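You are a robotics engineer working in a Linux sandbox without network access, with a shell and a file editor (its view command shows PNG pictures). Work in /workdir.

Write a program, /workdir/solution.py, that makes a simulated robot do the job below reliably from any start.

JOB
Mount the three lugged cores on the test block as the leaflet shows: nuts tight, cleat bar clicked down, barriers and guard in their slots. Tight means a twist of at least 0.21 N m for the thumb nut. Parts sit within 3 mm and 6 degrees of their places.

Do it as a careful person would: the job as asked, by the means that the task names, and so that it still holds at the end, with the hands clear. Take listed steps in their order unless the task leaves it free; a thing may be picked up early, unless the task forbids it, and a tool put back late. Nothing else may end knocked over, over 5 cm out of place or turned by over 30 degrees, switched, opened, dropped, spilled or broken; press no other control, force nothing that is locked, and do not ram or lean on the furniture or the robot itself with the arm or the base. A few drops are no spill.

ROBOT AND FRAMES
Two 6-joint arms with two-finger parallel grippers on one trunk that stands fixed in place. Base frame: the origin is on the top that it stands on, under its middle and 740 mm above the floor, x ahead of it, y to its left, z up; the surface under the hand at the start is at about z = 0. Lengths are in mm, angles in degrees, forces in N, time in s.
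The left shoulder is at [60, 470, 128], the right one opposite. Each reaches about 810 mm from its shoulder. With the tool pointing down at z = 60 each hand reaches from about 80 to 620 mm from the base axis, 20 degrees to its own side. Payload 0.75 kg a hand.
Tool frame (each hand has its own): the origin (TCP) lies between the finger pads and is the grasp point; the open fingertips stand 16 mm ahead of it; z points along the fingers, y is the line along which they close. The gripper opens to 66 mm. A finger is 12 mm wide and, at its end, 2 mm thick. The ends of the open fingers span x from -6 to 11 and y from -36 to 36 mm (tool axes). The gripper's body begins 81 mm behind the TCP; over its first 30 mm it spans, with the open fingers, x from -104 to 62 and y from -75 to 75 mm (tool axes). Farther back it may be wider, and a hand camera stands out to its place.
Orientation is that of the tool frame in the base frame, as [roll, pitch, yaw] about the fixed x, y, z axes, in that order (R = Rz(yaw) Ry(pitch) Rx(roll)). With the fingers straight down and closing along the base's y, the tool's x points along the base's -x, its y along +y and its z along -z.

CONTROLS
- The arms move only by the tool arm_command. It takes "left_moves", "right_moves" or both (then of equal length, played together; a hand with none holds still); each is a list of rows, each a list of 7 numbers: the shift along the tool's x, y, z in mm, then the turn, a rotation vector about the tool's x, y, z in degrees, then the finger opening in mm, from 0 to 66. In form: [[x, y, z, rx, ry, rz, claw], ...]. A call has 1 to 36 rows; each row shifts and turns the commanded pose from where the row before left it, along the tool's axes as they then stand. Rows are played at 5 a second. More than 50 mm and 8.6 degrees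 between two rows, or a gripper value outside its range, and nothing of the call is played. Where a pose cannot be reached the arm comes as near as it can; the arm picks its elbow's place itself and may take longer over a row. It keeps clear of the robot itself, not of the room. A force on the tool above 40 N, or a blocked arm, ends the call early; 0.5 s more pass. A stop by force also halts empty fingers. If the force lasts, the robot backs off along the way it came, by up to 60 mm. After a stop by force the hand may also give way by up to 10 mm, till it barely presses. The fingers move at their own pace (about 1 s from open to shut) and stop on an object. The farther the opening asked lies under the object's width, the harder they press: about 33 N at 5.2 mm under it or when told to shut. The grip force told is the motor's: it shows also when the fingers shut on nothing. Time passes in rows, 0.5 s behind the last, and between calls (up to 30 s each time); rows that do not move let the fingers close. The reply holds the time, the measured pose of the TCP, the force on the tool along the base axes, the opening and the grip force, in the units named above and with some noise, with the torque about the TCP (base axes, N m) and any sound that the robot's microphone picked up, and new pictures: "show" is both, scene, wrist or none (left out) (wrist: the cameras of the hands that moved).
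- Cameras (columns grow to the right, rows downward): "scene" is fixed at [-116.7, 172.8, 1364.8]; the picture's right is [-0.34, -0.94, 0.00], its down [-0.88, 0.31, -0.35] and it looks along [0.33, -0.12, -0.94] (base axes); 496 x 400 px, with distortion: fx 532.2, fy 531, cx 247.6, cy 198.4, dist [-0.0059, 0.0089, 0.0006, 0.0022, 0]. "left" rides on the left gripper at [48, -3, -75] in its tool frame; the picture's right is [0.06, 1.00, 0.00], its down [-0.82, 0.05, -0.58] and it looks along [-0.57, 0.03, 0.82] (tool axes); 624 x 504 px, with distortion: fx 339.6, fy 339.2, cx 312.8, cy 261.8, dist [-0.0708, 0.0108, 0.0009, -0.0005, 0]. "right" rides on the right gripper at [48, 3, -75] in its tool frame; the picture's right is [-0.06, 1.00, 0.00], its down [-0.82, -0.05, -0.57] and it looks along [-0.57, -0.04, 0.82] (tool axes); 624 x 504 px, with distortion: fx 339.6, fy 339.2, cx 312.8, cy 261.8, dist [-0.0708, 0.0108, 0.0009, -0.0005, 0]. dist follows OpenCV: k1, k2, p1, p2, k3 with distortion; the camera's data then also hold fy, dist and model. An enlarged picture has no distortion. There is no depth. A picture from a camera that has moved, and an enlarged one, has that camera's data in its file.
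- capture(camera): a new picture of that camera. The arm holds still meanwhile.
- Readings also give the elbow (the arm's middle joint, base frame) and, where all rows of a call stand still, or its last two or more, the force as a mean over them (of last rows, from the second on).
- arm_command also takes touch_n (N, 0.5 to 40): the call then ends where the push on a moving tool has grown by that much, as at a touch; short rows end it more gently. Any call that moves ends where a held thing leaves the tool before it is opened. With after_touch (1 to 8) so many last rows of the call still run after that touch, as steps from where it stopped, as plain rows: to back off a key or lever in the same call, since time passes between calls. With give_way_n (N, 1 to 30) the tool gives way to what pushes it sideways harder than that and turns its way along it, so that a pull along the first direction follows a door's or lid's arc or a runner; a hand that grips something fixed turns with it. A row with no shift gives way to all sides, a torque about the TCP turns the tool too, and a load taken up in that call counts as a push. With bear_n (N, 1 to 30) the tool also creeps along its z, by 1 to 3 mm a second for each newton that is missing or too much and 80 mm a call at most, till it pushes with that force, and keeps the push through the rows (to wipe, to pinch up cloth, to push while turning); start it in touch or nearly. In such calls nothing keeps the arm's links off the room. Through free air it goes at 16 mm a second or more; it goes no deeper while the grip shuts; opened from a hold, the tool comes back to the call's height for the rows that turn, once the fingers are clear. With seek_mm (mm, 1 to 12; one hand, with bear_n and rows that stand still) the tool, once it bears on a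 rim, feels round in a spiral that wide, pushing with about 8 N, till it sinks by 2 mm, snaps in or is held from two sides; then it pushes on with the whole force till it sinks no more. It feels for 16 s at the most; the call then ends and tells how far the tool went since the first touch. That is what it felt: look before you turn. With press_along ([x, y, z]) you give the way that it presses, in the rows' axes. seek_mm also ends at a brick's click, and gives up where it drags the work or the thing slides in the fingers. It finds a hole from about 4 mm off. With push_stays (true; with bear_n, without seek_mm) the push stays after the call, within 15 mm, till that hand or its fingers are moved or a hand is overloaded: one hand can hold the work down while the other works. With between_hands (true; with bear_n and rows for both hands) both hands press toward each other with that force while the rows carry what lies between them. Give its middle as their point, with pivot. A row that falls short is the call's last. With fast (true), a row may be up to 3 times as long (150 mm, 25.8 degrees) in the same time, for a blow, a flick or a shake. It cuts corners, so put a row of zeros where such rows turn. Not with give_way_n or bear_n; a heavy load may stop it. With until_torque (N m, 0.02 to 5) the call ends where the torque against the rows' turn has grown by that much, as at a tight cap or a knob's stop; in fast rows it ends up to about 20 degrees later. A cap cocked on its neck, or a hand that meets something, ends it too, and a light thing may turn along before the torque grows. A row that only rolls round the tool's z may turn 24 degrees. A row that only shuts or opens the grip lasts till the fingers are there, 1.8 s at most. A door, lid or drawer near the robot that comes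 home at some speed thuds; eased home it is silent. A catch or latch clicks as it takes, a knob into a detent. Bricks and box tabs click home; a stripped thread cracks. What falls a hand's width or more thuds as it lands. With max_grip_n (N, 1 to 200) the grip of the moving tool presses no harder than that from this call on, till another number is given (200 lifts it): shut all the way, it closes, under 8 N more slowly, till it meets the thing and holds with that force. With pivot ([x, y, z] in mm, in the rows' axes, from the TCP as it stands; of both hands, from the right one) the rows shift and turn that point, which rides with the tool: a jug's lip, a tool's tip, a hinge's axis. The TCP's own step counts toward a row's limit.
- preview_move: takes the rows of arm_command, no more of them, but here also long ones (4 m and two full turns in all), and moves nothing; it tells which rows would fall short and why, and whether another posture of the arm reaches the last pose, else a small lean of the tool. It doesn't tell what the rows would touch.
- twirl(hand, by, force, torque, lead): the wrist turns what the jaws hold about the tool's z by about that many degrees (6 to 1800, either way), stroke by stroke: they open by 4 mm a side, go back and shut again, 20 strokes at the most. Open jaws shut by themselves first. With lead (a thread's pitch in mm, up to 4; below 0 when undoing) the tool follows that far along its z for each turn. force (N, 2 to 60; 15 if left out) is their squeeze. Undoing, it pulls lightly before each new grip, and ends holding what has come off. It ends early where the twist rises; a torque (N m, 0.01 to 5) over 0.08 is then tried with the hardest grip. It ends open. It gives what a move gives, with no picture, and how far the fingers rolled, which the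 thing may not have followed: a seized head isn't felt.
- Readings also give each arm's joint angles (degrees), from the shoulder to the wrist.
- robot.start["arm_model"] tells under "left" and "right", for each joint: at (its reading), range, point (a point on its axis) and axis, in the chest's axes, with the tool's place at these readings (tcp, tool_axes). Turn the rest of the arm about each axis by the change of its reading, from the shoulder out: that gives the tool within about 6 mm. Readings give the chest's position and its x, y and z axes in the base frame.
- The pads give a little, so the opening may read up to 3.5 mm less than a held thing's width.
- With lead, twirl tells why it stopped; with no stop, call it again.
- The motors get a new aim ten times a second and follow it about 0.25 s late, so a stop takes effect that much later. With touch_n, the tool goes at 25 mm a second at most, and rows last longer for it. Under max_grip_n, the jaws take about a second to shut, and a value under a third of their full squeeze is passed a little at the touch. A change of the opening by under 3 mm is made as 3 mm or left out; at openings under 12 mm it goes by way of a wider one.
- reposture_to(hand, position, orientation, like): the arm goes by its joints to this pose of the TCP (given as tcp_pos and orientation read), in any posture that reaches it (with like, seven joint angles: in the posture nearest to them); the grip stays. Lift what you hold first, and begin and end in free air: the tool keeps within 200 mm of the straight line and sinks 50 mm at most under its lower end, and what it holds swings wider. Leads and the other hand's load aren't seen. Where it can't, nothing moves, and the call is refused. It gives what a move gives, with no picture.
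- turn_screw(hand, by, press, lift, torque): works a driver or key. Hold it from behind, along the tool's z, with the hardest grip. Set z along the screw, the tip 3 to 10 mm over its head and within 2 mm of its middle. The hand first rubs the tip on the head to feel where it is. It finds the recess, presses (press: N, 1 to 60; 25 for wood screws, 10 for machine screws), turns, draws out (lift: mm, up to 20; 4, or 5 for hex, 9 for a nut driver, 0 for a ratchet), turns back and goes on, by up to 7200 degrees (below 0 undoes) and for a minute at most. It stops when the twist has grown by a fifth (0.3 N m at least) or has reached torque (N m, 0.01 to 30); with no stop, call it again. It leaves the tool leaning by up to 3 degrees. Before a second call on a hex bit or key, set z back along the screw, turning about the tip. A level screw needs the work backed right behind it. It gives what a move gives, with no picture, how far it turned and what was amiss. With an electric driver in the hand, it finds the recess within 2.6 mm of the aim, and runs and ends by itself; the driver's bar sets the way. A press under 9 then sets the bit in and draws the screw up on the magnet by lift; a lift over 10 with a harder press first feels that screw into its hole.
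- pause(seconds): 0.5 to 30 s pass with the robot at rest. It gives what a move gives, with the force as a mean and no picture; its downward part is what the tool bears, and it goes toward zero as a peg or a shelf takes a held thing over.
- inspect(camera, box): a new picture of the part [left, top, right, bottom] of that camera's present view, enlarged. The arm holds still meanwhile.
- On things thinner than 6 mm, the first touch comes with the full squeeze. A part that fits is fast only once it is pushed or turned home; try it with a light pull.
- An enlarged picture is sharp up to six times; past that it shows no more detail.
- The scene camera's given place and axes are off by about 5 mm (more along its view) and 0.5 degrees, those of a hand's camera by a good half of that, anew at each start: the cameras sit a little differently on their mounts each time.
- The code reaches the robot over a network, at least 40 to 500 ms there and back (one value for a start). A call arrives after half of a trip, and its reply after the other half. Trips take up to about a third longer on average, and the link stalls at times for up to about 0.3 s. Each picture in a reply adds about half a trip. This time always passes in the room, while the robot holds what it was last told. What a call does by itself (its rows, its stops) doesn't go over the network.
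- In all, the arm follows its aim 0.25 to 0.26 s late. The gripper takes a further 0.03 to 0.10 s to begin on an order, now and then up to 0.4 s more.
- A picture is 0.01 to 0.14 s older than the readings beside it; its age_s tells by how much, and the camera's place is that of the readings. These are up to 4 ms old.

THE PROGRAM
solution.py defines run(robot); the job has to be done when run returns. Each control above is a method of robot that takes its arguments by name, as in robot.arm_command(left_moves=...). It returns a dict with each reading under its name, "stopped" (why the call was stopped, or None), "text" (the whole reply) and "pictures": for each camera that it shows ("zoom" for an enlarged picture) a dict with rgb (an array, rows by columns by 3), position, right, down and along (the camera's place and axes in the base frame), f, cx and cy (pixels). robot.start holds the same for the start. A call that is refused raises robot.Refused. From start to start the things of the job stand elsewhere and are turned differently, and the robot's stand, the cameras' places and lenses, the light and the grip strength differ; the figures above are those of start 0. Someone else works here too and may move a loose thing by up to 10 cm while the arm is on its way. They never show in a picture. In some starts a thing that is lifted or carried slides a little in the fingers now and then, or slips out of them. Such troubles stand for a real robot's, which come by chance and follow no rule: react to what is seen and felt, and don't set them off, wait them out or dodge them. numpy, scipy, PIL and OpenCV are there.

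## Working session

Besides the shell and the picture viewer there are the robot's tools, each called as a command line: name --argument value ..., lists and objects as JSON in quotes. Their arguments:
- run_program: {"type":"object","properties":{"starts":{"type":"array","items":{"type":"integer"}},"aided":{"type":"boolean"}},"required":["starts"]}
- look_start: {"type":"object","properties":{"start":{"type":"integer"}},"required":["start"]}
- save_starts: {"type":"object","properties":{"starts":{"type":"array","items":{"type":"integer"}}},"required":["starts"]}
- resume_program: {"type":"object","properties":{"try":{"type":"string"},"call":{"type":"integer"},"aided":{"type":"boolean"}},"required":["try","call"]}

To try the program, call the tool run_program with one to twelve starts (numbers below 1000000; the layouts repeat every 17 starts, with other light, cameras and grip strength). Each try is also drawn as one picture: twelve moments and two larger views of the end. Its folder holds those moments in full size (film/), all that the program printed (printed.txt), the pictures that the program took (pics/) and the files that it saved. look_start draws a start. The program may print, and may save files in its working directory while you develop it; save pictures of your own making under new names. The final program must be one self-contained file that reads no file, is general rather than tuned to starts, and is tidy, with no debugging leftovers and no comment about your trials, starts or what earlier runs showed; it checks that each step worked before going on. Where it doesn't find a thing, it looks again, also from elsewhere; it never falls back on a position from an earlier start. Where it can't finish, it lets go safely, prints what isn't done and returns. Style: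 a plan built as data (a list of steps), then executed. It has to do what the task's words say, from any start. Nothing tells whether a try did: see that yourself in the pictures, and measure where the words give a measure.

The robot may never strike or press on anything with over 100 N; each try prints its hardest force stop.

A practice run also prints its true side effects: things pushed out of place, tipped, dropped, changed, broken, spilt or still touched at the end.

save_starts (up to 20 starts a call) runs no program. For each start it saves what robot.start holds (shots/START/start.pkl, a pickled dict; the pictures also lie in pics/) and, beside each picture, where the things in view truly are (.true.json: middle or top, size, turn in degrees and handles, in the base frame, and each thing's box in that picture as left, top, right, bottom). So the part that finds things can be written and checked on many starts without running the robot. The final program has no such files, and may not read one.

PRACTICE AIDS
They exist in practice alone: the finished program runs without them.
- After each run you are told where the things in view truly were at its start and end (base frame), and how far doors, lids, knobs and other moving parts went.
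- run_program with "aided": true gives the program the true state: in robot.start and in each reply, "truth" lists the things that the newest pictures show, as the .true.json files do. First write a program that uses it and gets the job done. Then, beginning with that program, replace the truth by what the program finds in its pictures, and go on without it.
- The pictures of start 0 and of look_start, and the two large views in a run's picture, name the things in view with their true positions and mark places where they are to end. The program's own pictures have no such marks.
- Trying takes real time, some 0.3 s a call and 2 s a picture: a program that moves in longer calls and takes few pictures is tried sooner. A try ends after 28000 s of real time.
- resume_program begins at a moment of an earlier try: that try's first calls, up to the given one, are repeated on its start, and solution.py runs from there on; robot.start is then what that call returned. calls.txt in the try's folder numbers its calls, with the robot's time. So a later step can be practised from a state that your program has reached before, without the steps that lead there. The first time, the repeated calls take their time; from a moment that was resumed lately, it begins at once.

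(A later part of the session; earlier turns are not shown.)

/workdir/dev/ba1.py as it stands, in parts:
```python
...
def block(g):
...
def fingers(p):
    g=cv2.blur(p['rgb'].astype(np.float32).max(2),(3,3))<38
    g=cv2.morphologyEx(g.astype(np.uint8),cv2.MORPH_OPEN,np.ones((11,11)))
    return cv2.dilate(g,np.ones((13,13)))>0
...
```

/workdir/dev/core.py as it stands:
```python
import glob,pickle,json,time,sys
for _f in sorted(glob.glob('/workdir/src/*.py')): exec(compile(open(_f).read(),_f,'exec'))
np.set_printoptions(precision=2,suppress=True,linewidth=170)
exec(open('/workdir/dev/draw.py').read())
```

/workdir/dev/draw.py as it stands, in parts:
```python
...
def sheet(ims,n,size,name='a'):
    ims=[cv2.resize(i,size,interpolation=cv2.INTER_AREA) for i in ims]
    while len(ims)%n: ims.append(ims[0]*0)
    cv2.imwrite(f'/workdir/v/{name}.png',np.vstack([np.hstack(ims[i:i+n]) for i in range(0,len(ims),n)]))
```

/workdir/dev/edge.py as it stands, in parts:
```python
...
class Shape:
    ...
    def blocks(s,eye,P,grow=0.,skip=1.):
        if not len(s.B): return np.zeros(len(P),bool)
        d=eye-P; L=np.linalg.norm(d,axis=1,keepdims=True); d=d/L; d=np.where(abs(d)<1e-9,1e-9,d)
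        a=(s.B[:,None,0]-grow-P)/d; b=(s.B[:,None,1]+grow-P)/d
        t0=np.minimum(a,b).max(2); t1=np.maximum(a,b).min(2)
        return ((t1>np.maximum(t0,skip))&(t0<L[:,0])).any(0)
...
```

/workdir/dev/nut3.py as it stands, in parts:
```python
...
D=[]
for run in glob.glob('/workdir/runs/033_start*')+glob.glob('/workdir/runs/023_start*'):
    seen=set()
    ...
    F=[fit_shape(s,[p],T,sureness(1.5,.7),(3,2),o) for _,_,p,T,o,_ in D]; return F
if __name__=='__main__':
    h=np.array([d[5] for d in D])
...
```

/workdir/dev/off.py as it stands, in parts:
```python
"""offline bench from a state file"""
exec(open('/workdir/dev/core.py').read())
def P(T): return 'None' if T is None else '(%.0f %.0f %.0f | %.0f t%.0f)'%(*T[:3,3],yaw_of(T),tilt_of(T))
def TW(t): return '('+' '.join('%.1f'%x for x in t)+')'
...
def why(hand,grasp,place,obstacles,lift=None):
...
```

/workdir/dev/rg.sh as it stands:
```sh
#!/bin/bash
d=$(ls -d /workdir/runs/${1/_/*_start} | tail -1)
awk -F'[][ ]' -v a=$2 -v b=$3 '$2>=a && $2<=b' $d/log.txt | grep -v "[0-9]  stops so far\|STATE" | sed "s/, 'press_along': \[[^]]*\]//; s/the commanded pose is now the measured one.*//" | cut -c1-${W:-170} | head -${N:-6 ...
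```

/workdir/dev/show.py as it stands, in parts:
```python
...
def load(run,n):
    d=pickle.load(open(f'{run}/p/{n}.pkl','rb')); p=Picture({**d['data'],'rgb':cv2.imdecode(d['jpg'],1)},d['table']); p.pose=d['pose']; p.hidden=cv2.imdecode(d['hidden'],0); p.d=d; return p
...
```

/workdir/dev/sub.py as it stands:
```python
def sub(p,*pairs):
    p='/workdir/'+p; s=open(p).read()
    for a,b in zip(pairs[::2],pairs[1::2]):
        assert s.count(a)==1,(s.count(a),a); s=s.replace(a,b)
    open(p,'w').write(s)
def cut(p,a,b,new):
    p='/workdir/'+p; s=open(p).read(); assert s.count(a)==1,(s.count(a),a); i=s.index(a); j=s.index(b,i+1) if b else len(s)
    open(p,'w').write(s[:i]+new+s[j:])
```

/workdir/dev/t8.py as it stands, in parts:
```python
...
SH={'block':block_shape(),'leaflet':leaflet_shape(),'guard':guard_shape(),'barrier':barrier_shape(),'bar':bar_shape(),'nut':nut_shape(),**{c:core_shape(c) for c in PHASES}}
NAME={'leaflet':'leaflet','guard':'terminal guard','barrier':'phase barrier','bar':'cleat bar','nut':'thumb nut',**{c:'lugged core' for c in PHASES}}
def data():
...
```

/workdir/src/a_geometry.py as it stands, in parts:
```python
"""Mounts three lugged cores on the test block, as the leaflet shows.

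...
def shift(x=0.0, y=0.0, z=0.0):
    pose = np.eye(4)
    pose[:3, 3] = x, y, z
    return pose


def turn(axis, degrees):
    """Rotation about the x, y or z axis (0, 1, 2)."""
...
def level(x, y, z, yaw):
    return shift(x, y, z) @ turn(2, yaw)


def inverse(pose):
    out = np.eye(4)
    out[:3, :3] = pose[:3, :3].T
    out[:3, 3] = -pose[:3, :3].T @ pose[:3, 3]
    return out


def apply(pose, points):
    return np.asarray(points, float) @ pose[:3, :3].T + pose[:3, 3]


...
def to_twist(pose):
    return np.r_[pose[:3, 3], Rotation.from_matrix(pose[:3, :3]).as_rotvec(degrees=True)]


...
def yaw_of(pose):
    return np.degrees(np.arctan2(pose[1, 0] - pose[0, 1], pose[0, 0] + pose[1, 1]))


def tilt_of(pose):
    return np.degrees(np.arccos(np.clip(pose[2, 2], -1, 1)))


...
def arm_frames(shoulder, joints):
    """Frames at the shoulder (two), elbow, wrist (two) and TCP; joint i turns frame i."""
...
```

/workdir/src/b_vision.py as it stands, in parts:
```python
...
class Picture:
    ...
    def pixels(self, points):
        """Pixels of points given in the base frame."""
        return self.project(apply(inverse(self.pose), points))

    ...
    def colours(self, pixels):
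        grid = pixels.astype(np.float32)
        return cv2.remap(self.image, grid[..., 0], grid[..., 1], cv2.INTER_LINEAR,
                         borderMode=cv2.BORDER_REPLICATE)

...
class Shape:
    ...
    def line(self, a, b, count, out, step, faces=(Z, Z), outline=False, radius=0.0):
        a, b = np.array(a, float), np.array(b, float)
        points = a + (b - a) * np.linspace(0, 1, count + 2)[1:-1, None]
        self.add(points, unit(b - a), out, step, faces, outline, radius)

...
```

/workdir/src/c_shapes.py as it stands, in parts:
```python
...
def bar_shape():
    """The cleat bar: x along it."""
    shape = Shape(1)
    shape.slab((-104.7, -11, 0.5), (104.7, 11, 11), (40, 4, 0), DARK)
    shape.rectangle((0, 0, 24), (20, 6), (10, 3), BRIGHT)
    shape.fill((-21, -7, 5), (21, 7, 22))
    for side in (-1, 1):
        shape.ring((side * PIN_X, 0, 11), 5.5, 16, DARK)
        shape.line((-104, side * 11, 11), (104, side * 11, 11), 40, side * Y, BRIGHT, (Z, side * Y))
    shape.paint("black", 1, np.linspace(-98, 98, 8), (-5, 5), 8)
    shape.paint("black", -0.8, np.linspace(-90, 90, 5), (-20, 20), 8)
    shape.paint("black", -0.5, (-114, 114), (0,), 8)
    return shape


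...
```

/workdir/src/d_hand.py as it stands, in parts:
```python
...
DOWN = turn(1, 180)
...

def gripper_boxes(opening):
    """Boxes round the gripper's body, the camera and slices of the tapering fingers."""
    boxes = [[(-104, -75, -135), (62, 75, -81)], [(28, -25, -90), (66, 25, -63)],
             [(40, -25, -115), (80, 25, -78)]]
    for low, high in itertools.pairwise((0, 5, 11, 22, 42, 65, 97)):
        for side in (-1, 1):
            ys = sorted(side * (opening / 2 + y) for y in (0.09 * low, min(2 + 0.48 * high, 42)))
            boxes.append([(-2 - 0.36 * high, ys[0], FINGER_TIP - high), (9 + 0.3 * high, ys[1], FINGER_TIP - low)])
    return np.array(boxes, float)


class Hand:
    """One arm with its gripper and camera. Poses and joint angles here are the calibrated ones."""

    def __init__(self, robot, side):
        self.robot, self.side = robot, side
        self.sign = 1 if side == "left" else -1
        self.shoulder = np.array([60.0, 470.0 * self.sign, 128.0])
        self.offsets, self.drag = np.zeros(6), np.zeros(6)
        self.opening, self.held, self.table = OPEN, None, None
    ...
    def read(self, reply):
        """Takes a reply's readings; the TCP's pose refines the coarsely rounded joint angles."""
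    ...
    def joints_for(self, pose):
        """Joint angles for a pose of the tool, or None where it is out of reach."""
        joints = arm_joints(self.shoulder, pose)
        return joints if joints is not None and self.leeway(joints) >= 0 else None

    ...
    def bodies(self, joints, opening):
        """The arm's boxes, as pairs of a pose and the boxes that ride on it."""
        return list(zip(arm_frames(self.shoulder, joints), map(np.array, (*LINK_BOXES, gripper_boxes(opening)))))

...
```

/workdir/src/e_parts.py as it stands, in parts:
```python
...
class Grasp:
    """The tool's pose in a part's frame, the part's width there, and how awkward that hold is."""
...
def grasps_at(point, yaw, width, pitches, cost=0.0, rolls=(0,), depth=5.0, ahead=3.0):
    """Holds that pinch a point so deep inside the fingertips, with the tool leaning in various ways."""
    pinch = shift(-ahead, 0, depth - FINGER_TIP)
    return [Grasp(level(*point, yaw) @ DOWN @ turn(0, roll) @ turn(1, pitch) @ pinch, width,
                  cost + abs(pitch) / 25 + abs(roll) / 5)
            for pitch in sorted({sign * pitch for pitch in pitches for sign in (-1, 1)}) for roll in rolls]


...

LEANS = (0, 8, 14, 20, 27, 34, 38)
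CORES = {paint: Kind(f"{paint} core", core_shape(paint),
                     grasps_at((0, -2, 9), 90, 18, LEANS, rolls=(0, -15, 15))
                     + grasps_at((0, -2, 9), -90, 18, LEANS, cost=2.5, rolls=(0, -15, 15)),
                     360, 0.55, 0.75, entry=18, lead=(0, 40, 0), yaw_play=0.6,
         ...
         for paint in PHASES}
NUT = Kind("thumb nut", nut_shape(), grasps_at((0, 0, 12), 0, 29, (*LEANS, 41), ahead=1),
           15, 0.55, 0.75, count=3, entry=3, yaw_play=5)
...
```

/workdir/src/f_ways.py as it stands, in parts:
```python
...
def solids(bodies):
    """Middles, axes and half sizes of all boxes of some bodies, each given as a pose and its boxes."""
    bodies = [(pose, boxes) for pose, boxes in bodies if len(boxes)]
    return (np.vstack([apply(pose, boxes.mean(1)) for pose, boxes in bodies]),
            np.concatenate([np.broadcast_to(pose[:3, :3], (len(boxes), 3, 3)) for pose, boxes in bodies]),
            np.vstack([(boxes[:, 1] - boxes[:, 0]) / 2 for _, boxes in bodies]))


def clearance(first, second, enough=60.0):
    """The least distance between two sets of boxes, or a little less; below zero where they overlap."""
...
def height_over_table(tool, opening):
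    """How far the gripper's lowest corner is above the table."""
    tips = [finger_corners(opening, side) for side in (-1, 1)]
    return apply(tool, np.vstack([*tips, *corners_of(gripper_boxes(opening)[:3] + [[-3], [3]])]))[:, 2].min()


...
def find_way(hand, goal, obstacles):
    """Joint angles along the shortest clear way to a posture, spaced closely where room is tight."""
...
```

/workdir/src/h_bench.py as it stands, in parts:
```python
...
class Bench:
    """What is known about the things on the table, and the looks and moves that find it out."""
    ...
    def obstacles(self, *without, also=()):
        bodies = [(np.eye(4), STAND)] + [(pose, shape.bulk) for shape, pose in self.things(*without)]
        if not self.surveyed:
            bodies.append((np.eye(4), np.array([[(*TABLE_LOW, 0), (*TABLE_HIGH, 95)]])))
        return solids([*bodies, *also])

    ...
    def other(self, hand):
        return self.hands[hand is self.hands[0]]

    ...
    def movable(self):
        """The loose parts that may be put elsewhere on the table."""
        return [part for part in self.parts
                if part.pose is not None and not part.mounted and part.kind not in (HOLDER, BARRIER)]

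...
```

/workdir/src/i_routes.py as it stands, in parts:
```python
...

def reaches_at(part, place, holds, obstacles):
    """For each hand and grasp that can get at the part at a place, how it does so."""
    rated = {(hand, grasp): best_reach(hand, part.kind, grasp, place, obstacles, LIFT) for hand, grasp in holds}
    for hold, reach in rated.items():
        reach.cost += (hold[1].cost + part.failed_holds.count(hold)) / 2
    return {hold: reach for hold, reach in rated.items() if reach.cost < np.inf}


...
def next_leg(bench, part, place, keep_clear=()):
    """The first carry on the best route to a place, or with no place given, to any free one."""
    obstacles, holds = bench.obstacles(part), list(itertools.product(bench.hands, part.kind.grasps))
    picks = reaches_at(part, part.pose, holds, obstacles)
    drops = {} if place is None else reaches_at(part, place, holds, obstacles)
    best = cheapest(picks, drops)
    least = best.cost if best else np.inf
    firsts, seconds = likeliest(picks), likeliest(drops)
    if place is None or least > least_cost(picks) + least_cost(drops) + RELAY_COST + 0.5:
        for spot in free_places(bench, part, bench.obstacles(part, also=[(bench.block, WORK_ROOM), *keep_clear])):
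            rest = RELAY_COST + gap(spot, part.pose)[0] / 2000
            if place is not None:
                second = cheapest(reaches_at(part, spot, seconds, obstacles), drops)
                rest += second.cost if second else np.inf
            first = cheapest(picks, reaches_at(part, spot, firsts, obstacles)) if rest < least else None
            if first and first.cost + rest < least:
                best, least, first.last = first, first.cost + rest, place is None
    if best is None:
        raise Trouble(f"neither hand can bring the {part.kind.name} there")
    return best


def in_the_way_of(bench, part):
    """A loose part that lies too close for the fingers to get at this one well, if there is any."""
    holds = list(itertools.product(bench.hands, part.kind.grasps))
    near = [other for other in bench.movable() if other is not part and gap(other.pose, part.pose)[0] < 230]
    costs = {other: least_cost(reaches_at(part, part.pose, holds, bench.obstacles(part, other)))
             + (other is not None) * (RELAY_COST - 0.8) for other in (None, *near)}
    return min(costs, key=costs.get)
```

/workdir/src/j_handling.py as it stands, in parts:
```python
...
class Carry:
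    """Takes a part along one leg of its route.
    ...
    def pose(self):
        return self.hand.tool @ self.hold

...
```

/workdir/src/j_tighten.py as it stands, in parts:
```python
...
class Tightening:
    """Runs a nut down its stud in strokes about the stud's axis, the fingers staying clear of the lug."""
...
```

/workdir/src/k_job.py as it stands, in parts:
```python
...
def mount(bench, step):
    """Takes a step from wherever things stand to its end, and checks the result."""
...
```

View /workdir/v/a.png

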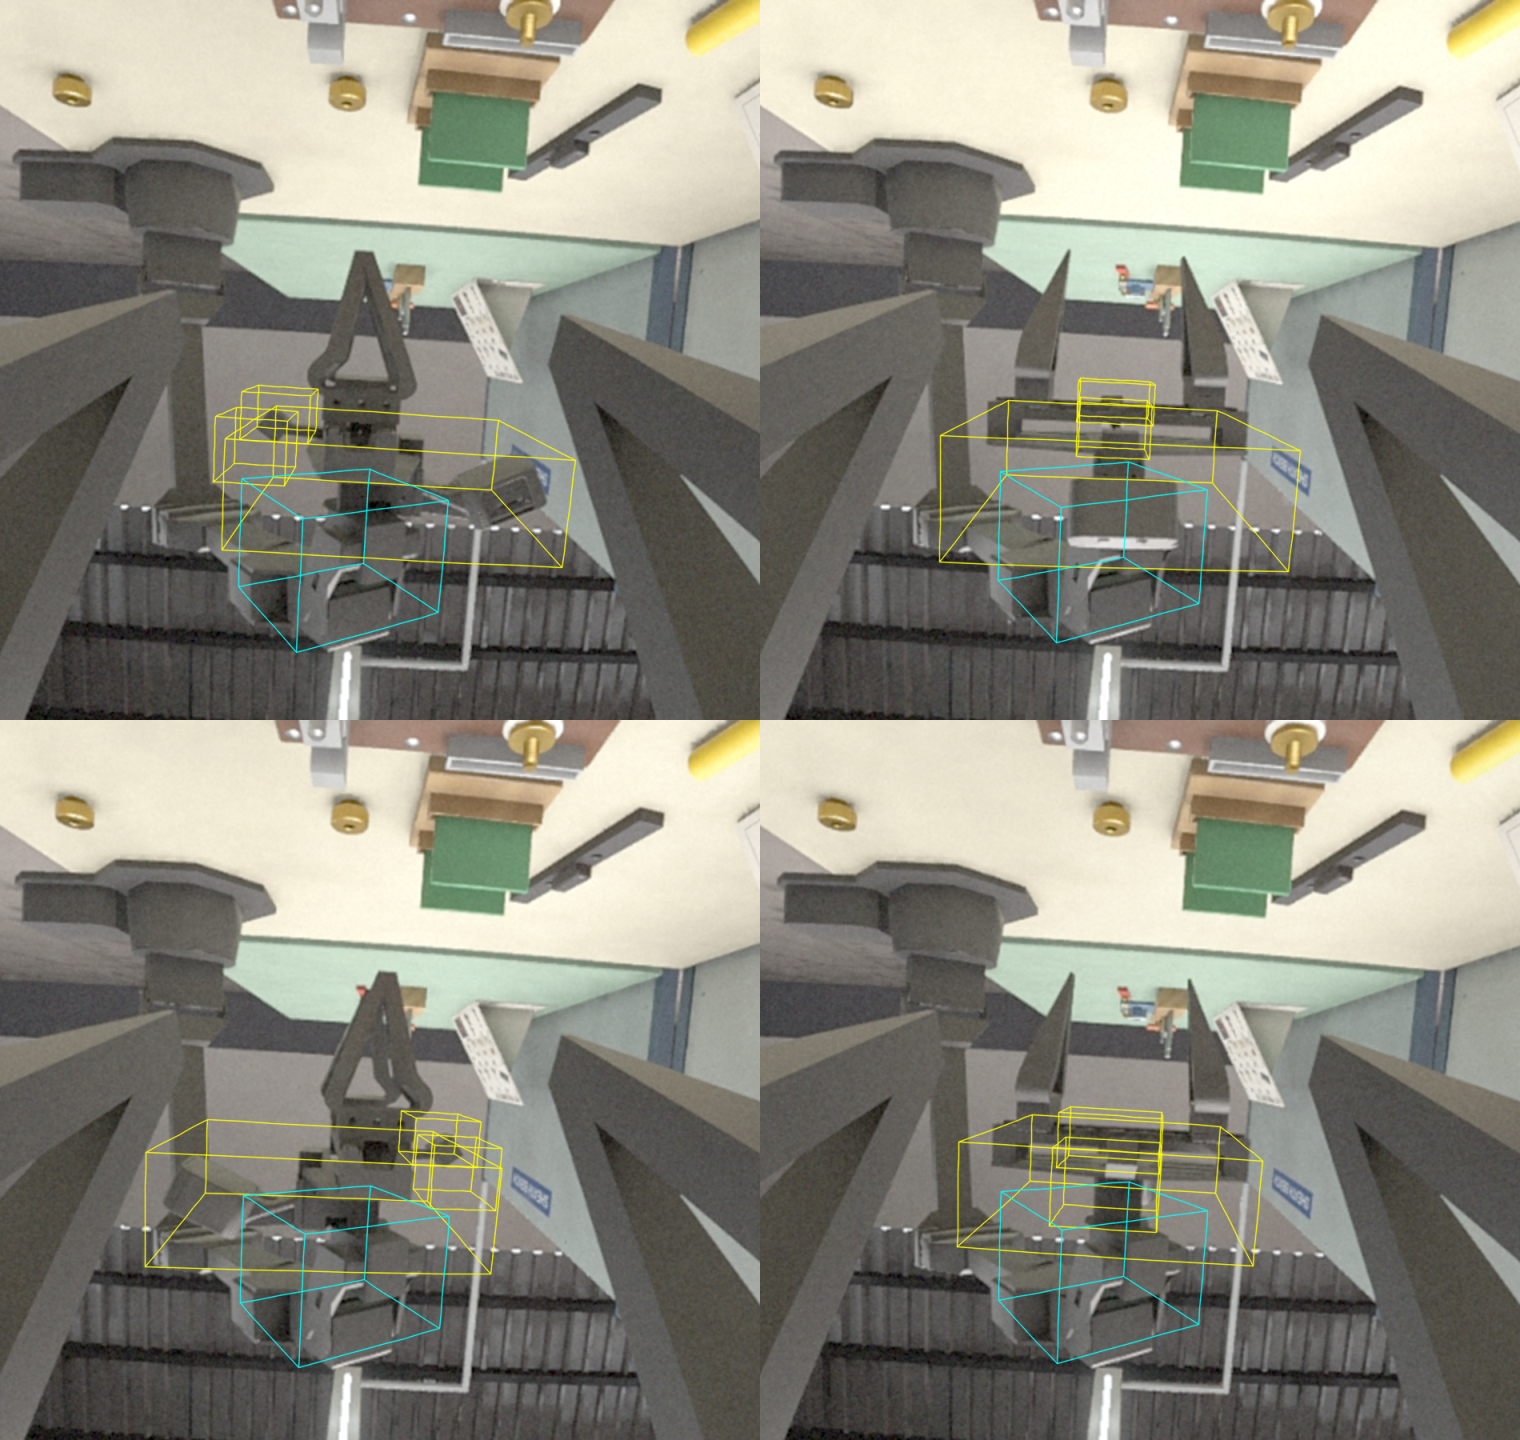

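```bash
cd /workdir/dev; cat > /tmp/t2.py <<'E'
import sys; sys.path.insert(0,'/workdir/dev')
from show import *
run='/workdir/runs/035_start9'; out=pickle.load(open(run+'/out.pkl','rb')); ims=[]
for k,(n,q,w) in enumerate(out):
    p=load(run,n); T=arm_frames(np.array([60,-470,128.]),q)[-1]; s=3
    us=np.arange(-125,125,1/s); zs=np.arange(-230,25,1/s); U,Zz=np.meshgrid(us,zs)
    pts=np.stack([U,0*U,Zz],-1) if k%2==0 else np.stack([0*U,U,Zz],-1)
    im=p.colours(p.pixels(apply(T,pts.reshape(-1,3))).reshape(*U.shape,2))
    im=np.clip((im[:,:,::-1]/140)**.8*255,0,255).astype(np.uint8).copy()
    for u in range(-120,121,20):
        x=int((u+125)*s); cv2.line(im,(x,0),(x,im.shape[0]),(0,255,255) if u==0 else (0,150,150),1); cv2.putText(im,str(u),(x-12,12),0,.4,(0,0,255),1)
    for z in range(-220,21,20):
        y=int((z+230)*s); cv2.line(im,(0,y),(im.shape[1],y),(0,150,150),1); cv2.putText(im,str(z),(0,y),0,.4,(0,0,255),1)
    ims.append(im); print(apply(inverse(T),p.pose[:3,3]))
sheet(ims,2,(750,765))
E
python3 /tmp/t2.py && echo ok
```

```text
[  0.52 325.02 -35.91]
[-325.58   12.07  -44.73]
[ -33.05 -324.44  -38.13]
[324.7   18.62 -40.7 ]
ok
```

View /workdir/v/a.png

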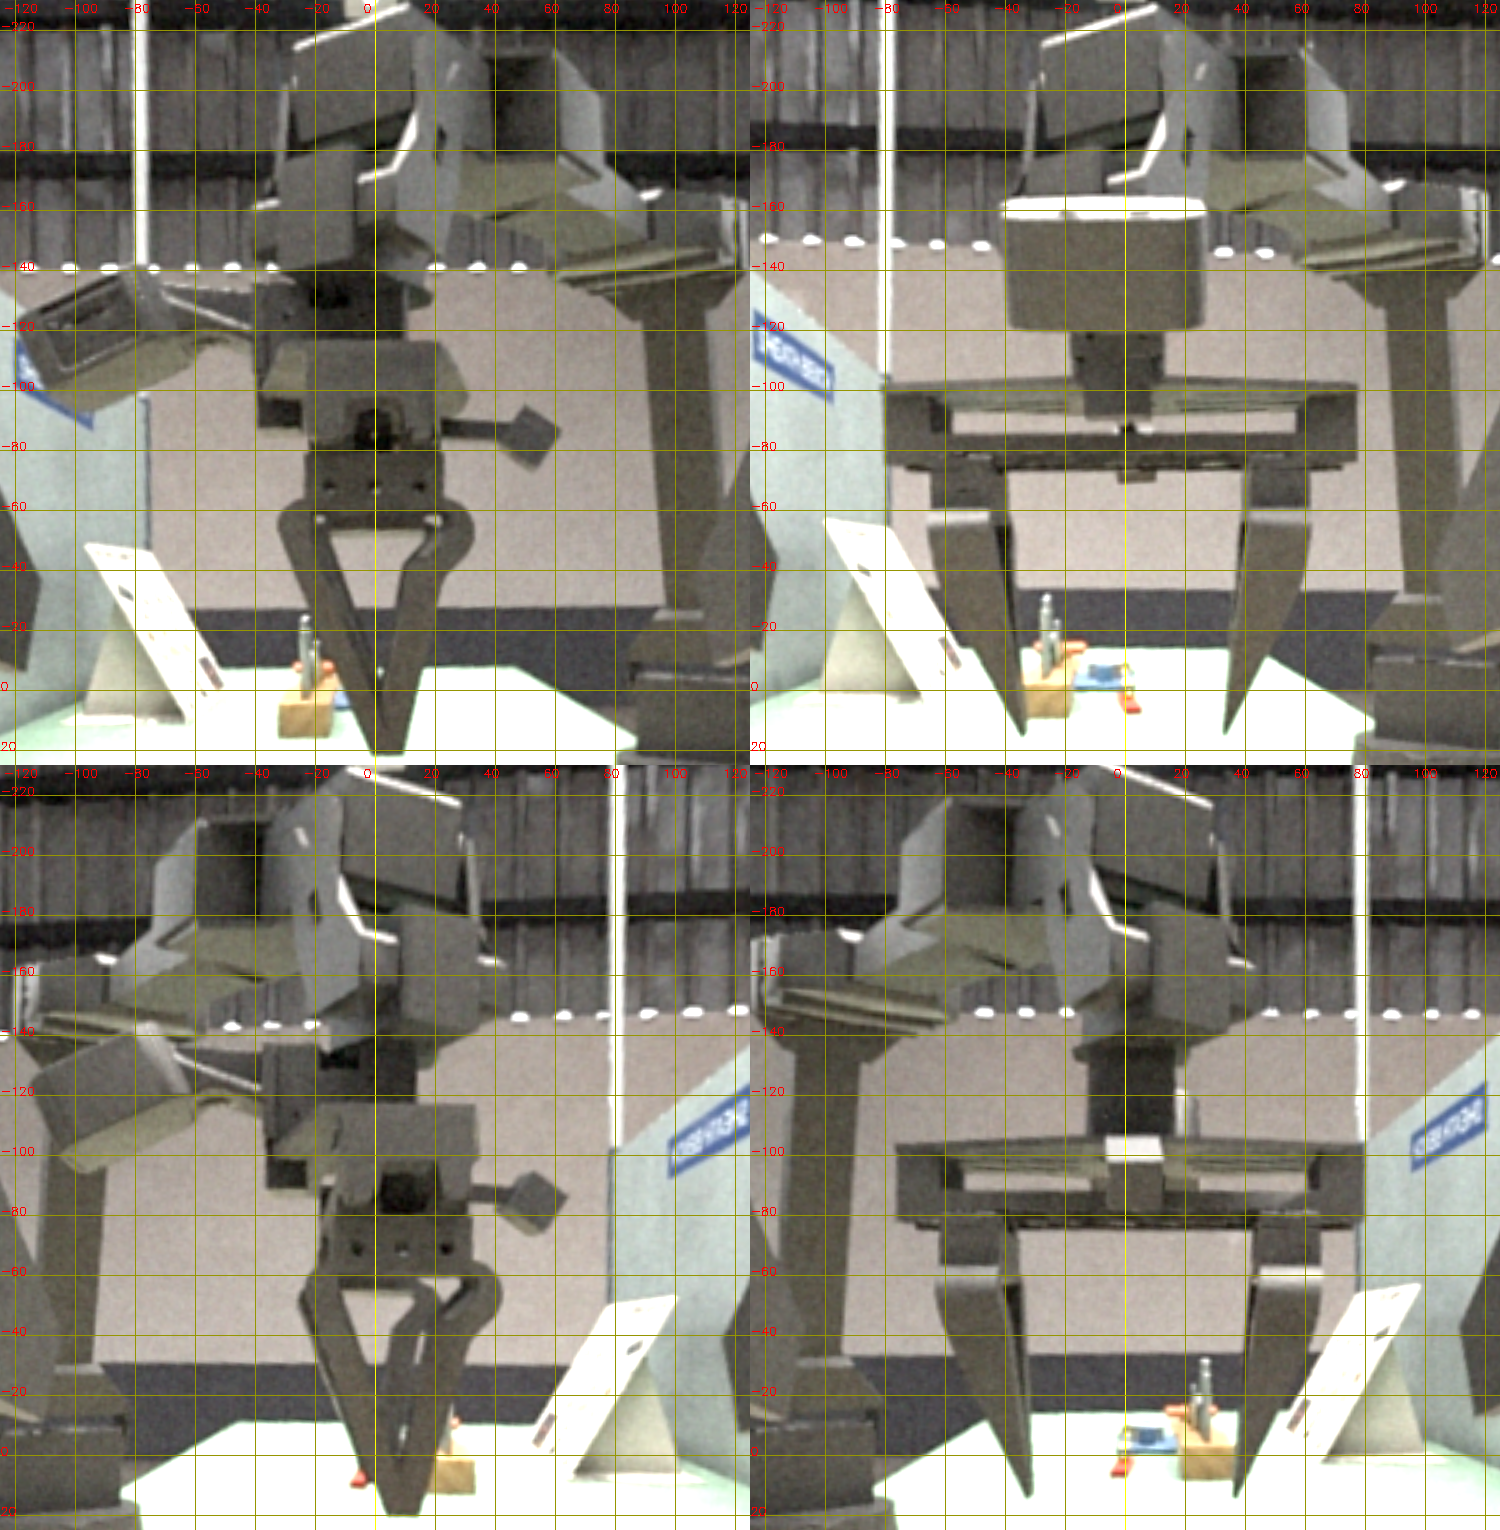

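```bash
cd /workdir
python3 - <<'E'
exec(open('/workdir/dev/sub.py').read())
cut('src/d_hand.py','def gripper_boxes','class Hand:','''def gripper_boxes(opening):
    """Boxes round the gripper's rail, its cameras and slices of the tapering fingers."""
    boxes = [[(-27, -77, -104), (27, 77, -71)], [(-112, -27, -142), (-58, 27, -90)],
             [(-60, -23, -142), (22, 23, -84)], [(22, -11, -98), (65, 11, -70)]]
    for low, high in itertools.pairwise((0, 5, 11, 22, 34, 48, 88)):
        for side in (-1, 1):
            ys = sorted(side * (opening / 2 + y) for y in (0.09 * low, min(2 + 0.48 * high, 31)))
            boxes.append([(max(-2 - 0.36 * high, -29), ys[0], FINGER_TIP - high),
                          (min(9 + 0.3 * high, 30), ys[1], FINGER_TIP - low)])
    return np.array(boxes, float)


''')
sub('src/f_ways.py','gripper_boxes(opening)[:3] + [[-3], [3]]','gripper_boxes(opening)[:4] + [[-3], [3]]')
sub('src/i_routes.py','''    picks = reaches_at(part, part.pose, holds, obstacles)
''','''    picks = reaches_at(part, resting(part.pose), holds, obstacles)
''','reaches_at(part, part.pose, holds, bench.obstacles(part, other))','reaches_at(part, resting(part.pose), holds, bench.obstacles(part, other))',
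'''def reaches_at(''','''def resting(pose):
    """A pose that was measured as about flat on the table, put exactly so."""
    return level(*pose[:2, 3], 0, yaw_of(pose)) if abs(pose[2, 3]) < 4 and tilt_of(pose) < 3 else pose


def reaches_at(''')
sub('src/e_parts.py','''    pinch = shift(-ahead, 0, depth - FINGER_TIP)
    return [Grasp(level(*point, yaw) @ DOWN @ turn(0, roll) @ turn(1, pitch) @ pinch, width,
                  cost + abs(pitch) / 25 + abs(roll) / 5)''','''    return [Grasp(level(*point, yaw) @ DOWN @ turn(0, roll) @ turn(1, pitch)
                  @ shift(-ahead, 0, depth - abs(roll) / 6 - FINGER_TIP), width, cost + abs(pitch) / 25 + abs(roll) / 5)''',
'LEANS = (0, 8, 14, 20, 27, 34, 38)','LEANS = (0, 8, 14, 20, 27, 34, 40, 46, 52)','(*LEANS, 41)','LEANS','rolls=(0, -15, 15))\n                     +','rolls=(0, -12, 12))\n                     +','rolls=(0, -15, 15)),','rolls=(0, -12, 12)),')
E
cat dev/sub.py; python3 - <<'E'
import pickle,numpy as np
b=pickle.load(open('/workdir/dev/blocks.pkl','rb')); print(type(b)); print({k:np.round(v,0).tolist() if np.size(v)<5 else np.round(v[:3,3]).tolist() for k,v in (b.items() if isinstance(b,dict) else enumerate(b))})
import json
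for i in (0,3,6,10):
    t=json.load(open(f'/workdir/shots/{i}/pics/000_scene.true.json'))['things']; print([x for x in t if 'leaf' in x['name']])
E
for s in 3 6 10; do python3 -c "
exec(open('/workdir/dev/off.py').read()); b=load('034_start$s/state_0.pkl'); print(P(b.leaflet),P(b.block))"; done
```

```text
def sub(p,*pairs):
    p='/workdir/'+p; s=open(p).read()
    for a,b in zip(pairs[::2],pairs[1::2]):
        assert s.count(a)==1,(s.count(a),a); s=s.replace(a,b)
    open(p,'w').write(s)
def cut(p,a,b,new):
    p='/workdir/'+p; s=open(p).read(); assert s.count(a)==1,(s.count(a),a); i=s.index(a); j=s.index(b,i+1) if b else len(s)
    open(p,'w').write(s[:i]+new+s[j:])
<class 'dict'>
{0: [330.0, 8.0, 0.0], 1: [277.0, 49.0, 1.0], 2: [329.0, 50.0, 0.0], 3: [187.0, -7.0, -0.0], 4: [313.0, 9.0, -2.0], 5: [278.0, 154.0, 0.0], 6: [324.0, -95.0, -0.0], 7: [325.0, 104.0, -0.0], 8: [335.0, 4.0, 1.0], 9: [339.0, 14.0, 0.0], 10: [241.0, -116.0, 1.0], 11: [322.0, 100.0, 0.0], 12: [325.0, 49.0, 0.0], 13: [332.0, 5.0, -0.0], 14: [318.0, 159.0, -0.0], 15: [323.0, -8.0, 0.0], 16: [329.0, -109.0, 1.0]}
[{'name': 'leaflet', 'centre': [674.0, 36.0, 133.0], 'size': [420.0, 193.0, 265.0], 'yaw': -90.0, 'tilt': 0, 'foot_top_z': [0.0, 265.0], 'box': [100, 10, 276, 156]}]
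[]
[{'name': 'leaflet', 'centre': [662.0, -147.0, 133.0], 'size': [420.0, 193.0, 265.0], 'yaw': -96.0, 'tilt': 0, 'foot_top_z': [0.0, 265.0], 'box': [142, -4, 295, 104]}]
[{'name': 'leaflet', 'centre': [518.0, -183.0, 133.0], 'size': [420.0, 193.0, 265.0], 'yaw': -83.0, 'tilt': 0, 'foot_top_z': [0.0, 265.0], 'box': [126, 40, 259, 195]}]
(-180 41 0 | 93 t0) (170 -2 0 | 90 t0)
(671 -149 0 | -96 t0) (326 -98 0 | -90 t0)
(538 -193 0 | -84 t0) (228 -99 0 | -90 t0)
```

```bash
cd /workdir; cat > dev/plan.py <<'E'
"""plan.py LAYOUTS [seed=N] : offline planning of the whole job (parts teleport)"""
exec(open('/workdir/dev/off.py').read())
BL=pickle.load(open('/workdir/dev/blocks.pkl','rb'))
NAMES={'lugged core':None,'phase barrier':BARRIER,'terminal guard':GUARD,'thumb nut':NUT,'cleat bar':BAR,'slotted plywood holder':HOLDER}
def layout(i):
    have=[d for d in sorted(glob.glob('/workdir/runs/0*_start*/state_0.pkl')) if int(d.split('start')[1].split('/')[0])%17==i and d>'/workdir/runs/033']
    b=load((have[-1] if have else '/workdir/runs/034_start9/state_0.pkl').split('runs/')[1])
    if not have: b.block=level(*BL[i][:2],0,-90)
    t=json.load(open(f'/workdir/shots/{i}/pics/000_scene.true.json'))['things']; cores=list(CORES.values()); free=list(b.parts)
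    for p in b.parts: p.pose=None; p.mounted=False
    for x in t:
        if x['name']=='leaflet':
            if not have: b.leaflet=level(*x['centre'][:2],0,x['yaw'])
            continue
        k=NAMES[x['name']] or cores.pop(0); p=next(p for p in free if p.kind is k); free.remove(p)
        p.pose=level(*x['centre'][:2],12 if k is BARRIER else 0,x['yaw'])
    b.surveyed=True
    for h in b.hands: h.readings=h.joints_for(shift(270,490*h.sign,270)@DOWN)-h.offsets; h.width=66
    return b
OUT=[]; LEGS=[]
def teleport(b,h,tool):
    for hand,T in ((b.other(h),shift(270,-490*h.sign,270)@DOWN),(h,tool)):
        o=b.other(hand); g=hand.joints_for(T)
        if np.allclose(g,hand.joints): continue
        find_way(hand,g,b.obstacles(also=o.bodies(o.joints,o.width))); hand.readings=g-hand.offsets
def gname(g):
    z=g.pose[:3,2]; return '%.0f'%np.degrees(np.arccos(-z[2]))+('r' if abs(g.pose[2,1])>.05 else '')
def fake_run(c):
    l=c.leg; h=c.hand; b=c.bench; LEGS.append((c.kind.name,l))
    OUT.append('%s%s:%s%s(%.1f)'%('' if c.kind is STEP[0].kind else c.kind.name[:3]+'!',h.side[0].upper(),gname(l.grasp),'' if l.last else '>',l.cost))
    h.width=66; teleport(b,h,shift(z=getattr(l.pick,'lift',LIFT))@l.pick.tool); h.held=(c.part,inverse(l.grasp.pose)); c.part.pose=None; h.width=l.grasp.width
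    try: teleport(b,h,shift(z=getattr(l.drop,'lift',LIFT))@l.drop.tool)
    finally: h.held=None; c.part.pose=l.drop.place; h.width=66
Carry.run=fake_run
def fake_t(t): OUT.append('T%s:%s/%d'%(t.hand.side[0].upper(),gname(t.grasp),t.sweep)); t.nut.pose=t.seat
Tightening.run=fake_t
def check(*a): pass
Bench.take_stock=lambda b,k: None
STEP=[None]
def jostle(b,kind,rng):
    ps=[p for p in b.movable() if p.kind is kind]
    if not ps: return
    p=ps[rng.integers(len(ps))]
    for _ in range(50):
        a=rng.uniform(0,6.28); T=shift(*rng.uniform(40,100)*np.array([np.cos(a),np.sin(a)]))@p.pose@turn(2,rng.uniform(-25,25))
        if T[0,3]>-20 and clearance(solids([(T,p.kind.shape.bulk)]),b.obstacles(p))>8: p.pose=T; OUT.append('~'+P(T)); return
def job(i,seed=None):
    b=layout(i); OUT.clear(); t0=time.time(); rng=np.random.default_rng([i,seed or 0]); when=rng.integers(10) if seed else -1
    for n,step in enumerate(PLAN):
        STEP[0]=step; OUT.append('|')
        if n==when: jostle(b,step.kind,rng)
        try: mount(b,step)
        except Trouble as e: OUT.append('<<'+str(e)+'>>'); break
    return '%d%s %.0fs '%(i,'/%d'%seed if seed else '',time.time()-t0)+' '.join(OUT).replace('| ','|')
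if __name__=='__main__':
    from multiprocessing import Pool
    opt=dict(a.split('=') for a in sys.argv if '=' in a); ls=[int(a) for a in sys.argv[1:] if '=' not in a] or range(17)
    seeds=[int(s) for s in opt['seed'].split(',')] if 'seed' in opt else [None]
    with Pool() as p:
        for l in p.starmap(job,[(i,s) for s in seeds for i in ls],1):
            if 'bad' not in opt or '<<' in l: print(l[:420])
E
nproc; time OMP_NUM_THREADS=1 python3 dev/plan.py 2>&1 | tail -30 | head -c 8000
```

```text
2
    result = (True, func(*args, **kwds))
                    ~~~~^^^^^^^^^^^^^^^
    return list(itertools.starmap(args[0], args[1]))
  File "/workdir/dev/plan.py", line 48, in job
    b=layout(i); OUT.clear(); t0=time.time(); rng=np.random.default_rng([i,seed or 0]); when=rng.integers(10) if seed else -1
  File "/workdir/dev/plan.py", line 8, in layout
    if not have: b.block=level(*BL[i][:2],0,-90)
                         ~~~~~^^^^^^^^^^^^^^^^^^
  File "/workdir/src/a_geometry.py", line 53, in level
    return shift(x, y, z) @ turn(2, yaw)
           ~~~~~^^^^^^^^^
  File "/workdir/src/a_geometry.py", line 39, in shift
    pose[:3, 3] = x, y, z
    ~~~~^^^^^^^
ValueError: setting an array element with a sequence. The requested array would exceed the maximum number of dimension of 1.
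"""

The above exception was the direct cause of the following exception:

Traceback (most recent call last):
  File "/workdir/dev/plan.py", line 60, in <module>
    for l in p.starmap(job,[(i,s) for s in seeds for i in ls],1):
             ~~~~~~~~~^^^^^^^^^^^^^^^^^^^^^^^^^^^^^^^^^^^^^^^^^^
ValueError: setting an array element with a sequence. The requested array would exceed the maximum number of dimension of 1.
real	3m10.157s
user	5m41.547s
sys	0m0.156s
```

```bash
cd /workdir; sed -i 's/b.block=level(\*BL\[i\]\[:2\],0,-90)/b.block=level(*BL[i][:2,3],0,-90)/; s/for l in p.starmap(job,\[(i,s) for s in seeds for i in ls\],1):/for l in p.imap(job2,[(i,s) for s in seeds for i in ls],1):/; s/print(l\[:420\])/print(l[:420],flush=True)/' dev/plan.py; sed -i "s/^if __name__=='__main__':/def job2(a): return job(*a)\nif __name__=='__main__':/" dev/plan.py; time OMP_NUM_THREADS=1 python3 dev/plan.py 2>&1 | tail -30 | head -c 8000
```

```text
0 40s |gua!L:0(0.3) gua!L:0(0.1) L:0(0.1) |L:8(1.3) |gua!L:0(0.1) L:12r(3.2) |R:27(2.3) TL:0/42 |R:14(1.0) TL:0/42 |R:0(0.1) TR:0/42 |R:0(0.3) |R:27(2.8) |R:0(1.5) |L:14(0.9)
1 25s |L:20(0.9) |L:0(0.1) |L:0(0.5) |L:0(0.3) TL:0/42 |R:14(1.0) TL:0/42 |R:0(0.2) TR:0/42 |R:8(0.9) |R:27(4.7) |R:0(1.7) |L:0(0.1)
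2 32s |L:8(0.7) |L:0(0.1) |L:0(0.6) |L:20(1.9) TL:0/42 |R:27(1.5) TL:0/42 |R:0(0.4) TR:0/42 |R:8(0.7) |R:40(5.5) |R:14(2.3) |L:8(0.6)
3 12s |R:0(0.3) |R:8(0.6) |R:8(1.8) |R:14(0.9) <<neither hand can turn the nut>>
4 24s |L:0(0.2) |gua!L:0(0.1) L:0(0.3) |R:14(1.8) |L:14(0.9) TL:0/42 |R:8(0.7) TL:0/42 |R:8(0.5) TR:0/42 |R:0(0.2) |R:27(2.8) |R:0(1.5) |L:14(0.9)
5 69s |L:0(0.2) |L:0(0.1) |L:0(1.5) |L:40(2.2) TL:0/42 |R:0>(0.3) L:14(0.9) TL:0/42 |R:20(1.6) TL:0/42 |L:0(0.1) |L:14(4.1) |R:0>(0.1) L:14(4.1) |L:0(0.1)
6 30s |R:27(2.7) |L:0>(0.1) R:8(1.3) |L:0>(0.2) R:8(1.3) |R:8(0.5) TR:0/42 |R:0(0.0) TR:0/42 |R:8(0.4) TR:0/42 |R:0(2.3) |R:0(1.3) |R:0(1.2) |L:40(1.9)
7 2s |L:0(0.3) |<<neither hand can bring the yellow core there>>
8 27s |L:0(0.1) |L:0(0.3) |L:12r(3.3) |L:0(1.3) TL:0/42 |R:8(0.8) TL:0/42 |R:0(0.1) TR:0/42 |R:8(0.6) |R:27(2.8) |R:0(1.5) |L:14(0.9)
9 41s |R:20(4.3) |L:8(0.8) |L:14(3.1) |L:14(1.0) TL:0/42 |R:8(0.7) TL:0/42 |R:27(1.2) TR:0/42 |R:0(0.2) |R:20(2.8) |R:0(1.4) |L:14(0.8)
10 33s |L:8(0.6) |L:8>(2.4) R:0(0.5) |L:0>(0.2) R:8(2.0) |R:27(4.5) TR:0/42 |R:46(3.6) TR:0/42 |R:40(4.6) TR:0/42 |R:14(0.9) |R:0(1.3) |R:0(1.2) |L:27(1.4)
11 62s |L:0(0.1) |L:0(0.1) |L:20(3.1) |L:40(2.2) TL:0/42 |R:34(2.5) TL:0/42 |R:20(1.1) TL:0/42 |R:20(1.3) |R:8>(1.9) L:14(3.5) |R:27(3.6) |L:0(0.1)
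12 83s |L:8(0.5) |L:0(0.2) |L:0(1.0) |L:40(3.1) TL:0/42 |R:27(1.4) TL:0/42 |R:0(0.4) TR:0/42 |R:8(0.7) |R:40(4.7) |R:14(2.2) |L:0(0.4)
13 31s |L:0(0.3) |L:20(2.8) |L:20(4.3) |L:0(0.1) TL:0/42 |R:14(0.8) TL:0/42 |R:0(0.1) TR:0/42 |R:0(0.2) |R:27(2.9) |R:0(1.6) |L:14(0.9)
14 59s |L:20(1.9) |L:0(0.7) |L:0(0.1) |L:40(2.1) TL:0/42 |R:0>(0.0) L:0(0.3) TL:0/42 |R:34(2.0) TL:0/42 |R:34(1.9) |L:27(2.6) |L:34(3.7) |L:0(0.1)
15 42s |L:20(2.5) |L:0(0.4) |L:12r(3.5) |R:20(1.8) TL:0/42 |R:8(0.6) TR:0/42 |R:0(0.0) TR:0/42 |R:0(0.1) |R:20(2.6) |R:0(1.4) |L:14(1.0)
16 33s |L:0(1.0) |R:36r(5.7) |L:0>(0.2) R:8(1.3) |R:0(0.4) TR:0/42 |R:8(0.5) TR:0/42 |R:0(0.1) TR:0/42 |R:0(0.1) |R:0(1.3) |R:0(1.2) |L:40(2.1)
real	5m36.280s
user	10m41.100s
sys	0m0.161s
```

```bash
cd /workdir; cat > /tmp/t1.py <<'E'
exec(open('/workdir/dev/off.py').read())
from collections import Counter
def blockers(b,hand,joints,op,part):
    arm=hand.bodies(joints,op); out=[]
    for nm,(pose,boxes) in [('stand',(np.eye(4),STAND)),('block',(b.block,BLOCK.bulk)),('leaflet',(b.leaflet,LEAFLET.bulk))]+[(p.kind.name,(p.pose,p.kind.shape.bulk)) for p in b.parts if p is not part and p.pose is not None]:
        for li,(T,bx) in enumerate(arm[2:]):
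            cs=[clearance(solids([(T,bx[k:k+1])]),solids([(pose,boxes)])) for k in range(len(bx))]
            if min(cs)<3: out.append('%s:%d.%d=%.0f'%(nm,li,np.argmin(cs),min(cs)))
    return out
b=load('034_start7/state_2.pkl'); part=[p for p in b.parts if p.kind is CORES['blue']][0]; ob=b.obstacles(part); h=b.hands[0]
for g in part.kind.grasps[:51]:
    w=why(h,g,resting(part.pose),ob)
    if w=='obst': print(TW(to_twist(inverse(DOWN)@turn(2,-90)@g.pose)[3:]),blockers(b,h,h.joints_for(resting(part.pose)@g.pose),26,part))
b=load('034_start3/state_3.pkl'); h=b.hands[1]
for k in range(3):
  seat=b.block@PLAN[3+k].place; print(P(seat))
  ob=b.obstacles(*(part for part in b.parts if part.mounted))
  for h in b.hands:
    print(h.side,' '.join('%d/%d:%s'%(round(to_twist(inverse(DOWN)@g.pose)[4]),m,''.join(why(h,g,seat@turn(2,m+a),ob)[0:6:5] for a in (-20,0,20))) for g in NUT.grasps[2:-2] for m in (0,180) if why(h,g,seat@turn(2,m),ob)[:6] not in ('joint0','far')))
E
python3 /tmp/t1.py 2>&1 | head -c 6000
```

```text
(-0.0 -40.0 -0.0) ['block:3.8=1', 'red core:3.10=-2', 'yellow core:3.14=-6']
(-0.0 -34.0 0.0) ['block:3.8=1', 'red core:3.12=-4', 'yellow core:3.14=-6']
(-11.6 -33.9 3.6) ['block:3.8=-2', 'red core:3.12=-2', 'yellow core:3.14=-15']
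(-0.0 -27.0 0.0) ['block:3.8=1', 'red core:3.12=-7', 'yellow core:3.14=-5']
(-11.8 -26.9 2.8) ['block:3.8=-3', 'red core:3.14=-8', 'yellow core:3.14=-8']
(-0.0 -20.0 -0.0) ['block:3.8=0', 'red core:3.12=-9', 'yellow core:3.14=2']
(-11.9 -19.9 2.1) ['block:3.8=-3', 'red core:3.14=-14', 'yellow core:3.14=-0']
(0.0 -14.0 -0.0) ['block:3.8=2', 'red core:3.12=-10']
(-11.9 -13.9 1.5) ['block:3.8=-2', 'red core:3.12=-15']
(0.0 -8.0 -0.0) ['red core:3.12=-11']
(-12.0 -8.0 0.8) ['block:3.14=-6', 'red core:3.12=-18']
(12.0 -8.0 -0.8) ['red core:3.12=-2']
(0.0 0.0 0.0) ['red core:3.12=-11']
(-12.0 -0.0 0.0) ['block:3.14=-6', 'red core:3.12=-17']
(12.0 -0.0 -0.0) ['red core:3.12=-3']
(0.0 8.0 -0.0) ['red core:3.12=-11']
(-12.0 8.0 -0.8) ['block:3.14=-6', 'red core:3.12=-16']
(12.0 8.0 0.8) ['red core:3.12=-5']
(-0.0 14.0 -0.0) ['block:3.8=2', 'red core:3.12=-11']
(-11.9 13.9 -1.5) ['block:3.14=-6', 'red core:3.12=-17']
(11.9 13.9 1.5) ['red core:3.12=-6']
(-0.0 20.0 -0.0) ['block:3.8=0', 'red core:3.12=-11']
(-11.9 19.9 -2.1) ['block:3.14=-6', 'red core:3.14=-19']
(11.9 19.9 2.1) ['red core:3.12=-6']
(0.0 27.0 0.0) ['block:3.8=-1', 'red core:3.12=-11']
(-11.8 26.9 -2.8) ['block:3.14=-6', 'red core:3.14=-24']
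(11.8 26.9 2.8) ['red core:3.12=-7']
(0.0 34.0 0.0) ['block:3.8=-1', 'red core:3.12=-11']
(-11.6 33.9 -3.6) ['block:3.14=-6', 'red core:3.12=-19']
(11.6 33.9 3.6) ['block:3.8=1', 'red core:3.12=-6']
(-0.0 40.0 -0.0) ['block:3.8=-1', 'red core:3.12=-11']
(-11.5 39.9 -4.2) ['block:3.14=-6', 'red core:3.12=-15']
(11.5 39.9 4.2) ['block:3.8=-0', 'red core:3.12=-6']
(125 -77 36 | 90 t0)
left 
right -40/0:j0oo -34/0:j0oo -27/0:j0oo 27/180:j0oo 34/180:j0oo 40/180:j0oo
(125 -2 36 | 90 t0)
left 
right 
(125 73 36 | 90 t0)
left -40/180:ooj0 40/0:ooj0
right 
```

```bash
cd /workdir; W=150 dev/rg.sh 034_9 159 262 | grep -v "until_torque" | head -30; cd dev; python3 show.py 034_9 $(grep -A3 TIGHTEN ../runs/034_start9/log.txt | head -1 | sed 's/\[\([0-9]*\).*/\1/' | awk '{print $1+3}') s=1.5 raw=1 && echo ok
```

```text
[159 381]  CHECK blue core (0.7 0.3 -0.2 0.2 -0.5 0.1) 77 84
[159 381] STEP thumb nut tight on the red core
[161 387] PICK thumb nut left grasp (-1.7 0.0 22.9 0.0 166.0 0.0) cost 0.8 0.3 open 51 51 (163.8 0.8 -0.5 | -155.1 t0.1) -> (363.6 77.8 43.0 | -14.4 t
[163 397]  part (0.9 -0.4 0.6 0.0 0.1 -0.0) 62 66
[165 399]  part (0.0 0.0 0.2 0.2 0.2 -0.0) 64 66
[170 409]  settled 4 el 85 (-0.4 0.8 -0.8) (0.7 -0.2 -0.0)
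[171 411]  lowered 0.6 True F [0.4, -1.9, 3.8]
[175 417]  hold (-0.5 -0.1 -0.9 -0.2 0.2 -0.2) 45 46 w 27.5
[177 425]  hold (-0.5 -0.1 -0.9 -0.2 0.2 -0.2) 46 46 w 27.5
[177 425]    block (-0.3 -0.7 -0.6 0.0 0.1 -0.0) 249 271 part off (-0.9 1.1 54.6 -0.3 0.3 -0.4)
[179 428]  hold (-0.5 -0.1 -0.9 -0.2 0.2 -0.2) 44 46 w 27.5
[179 428]    block (-0.1 -0.9 -0.6 -0.1 0.2 -0.0) 170 187 part off (0.0 -1.1 19.4 -0.2 0.1 0.2)
[181 430]  hold (-0.5 -0.1 -0.9 -0.2 0.2 -0.2) 42 46 w 27.5
[181 430]    block (0.1 -0.9 -0.2 -0.0 0.1 -0.1) 142 152 part off (0.0 -0.1 8.5 0.1 -0.4 0.3)
[187 442]  settled 6 el 87 (-0.2 0.4 -0.5) (-0.1 0.3 0.6)
[188 443]  lowered 0.4 True F [-1.6, 0.4, 6.8]
[189 443]  hold (-0.5 -0.1 -0.9 -0.2 0.2 -0.2) 45 46 w 27.4
[189 443]    block (-0.0 -0.9 -0.9 0.1 0.1 0.1) 113 125 part off (0.5 0.1 0.6 0.2 0.4 -0.8)
[189 443]  GO_IN True (0.5 0.1 0.6 0.2 0.4 -0.8) F [-1.6, 0.4, 6.8]
[193 450]  CHECK thumb nut (-0.0 0.1 0.4 0.2 0.1 -0.0) 64 66
[193 450] TIGHTEN left (1.0 0.0 23.0 0.0 180.0 0.0) 0 42 h 7.0
[201 466]  settled 4 el 73 (-0.2 -0.1 0.6) (-0.2 0.3 0.0)
[202 468]  lowered -0.5 True F [0.1, -2.0, 3.3]
[257 715]  tight True h 0.0 fr 0.12 0.16 0.16 0.16 0.16 0.09 0.16 0.18 0.18 0.18 0.15 0.10 0.17 0.12 0.16 0.13 0.14 0.13 0.17 0.14 0.18 0.16 0.19 0.15
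[261 722]  CHECK thumb nut (0.1 -0.1 0.3 0.3 -1.0 0.0) 66 66
[261 722] STEP thumb nut tight on the yellow core
ok
```

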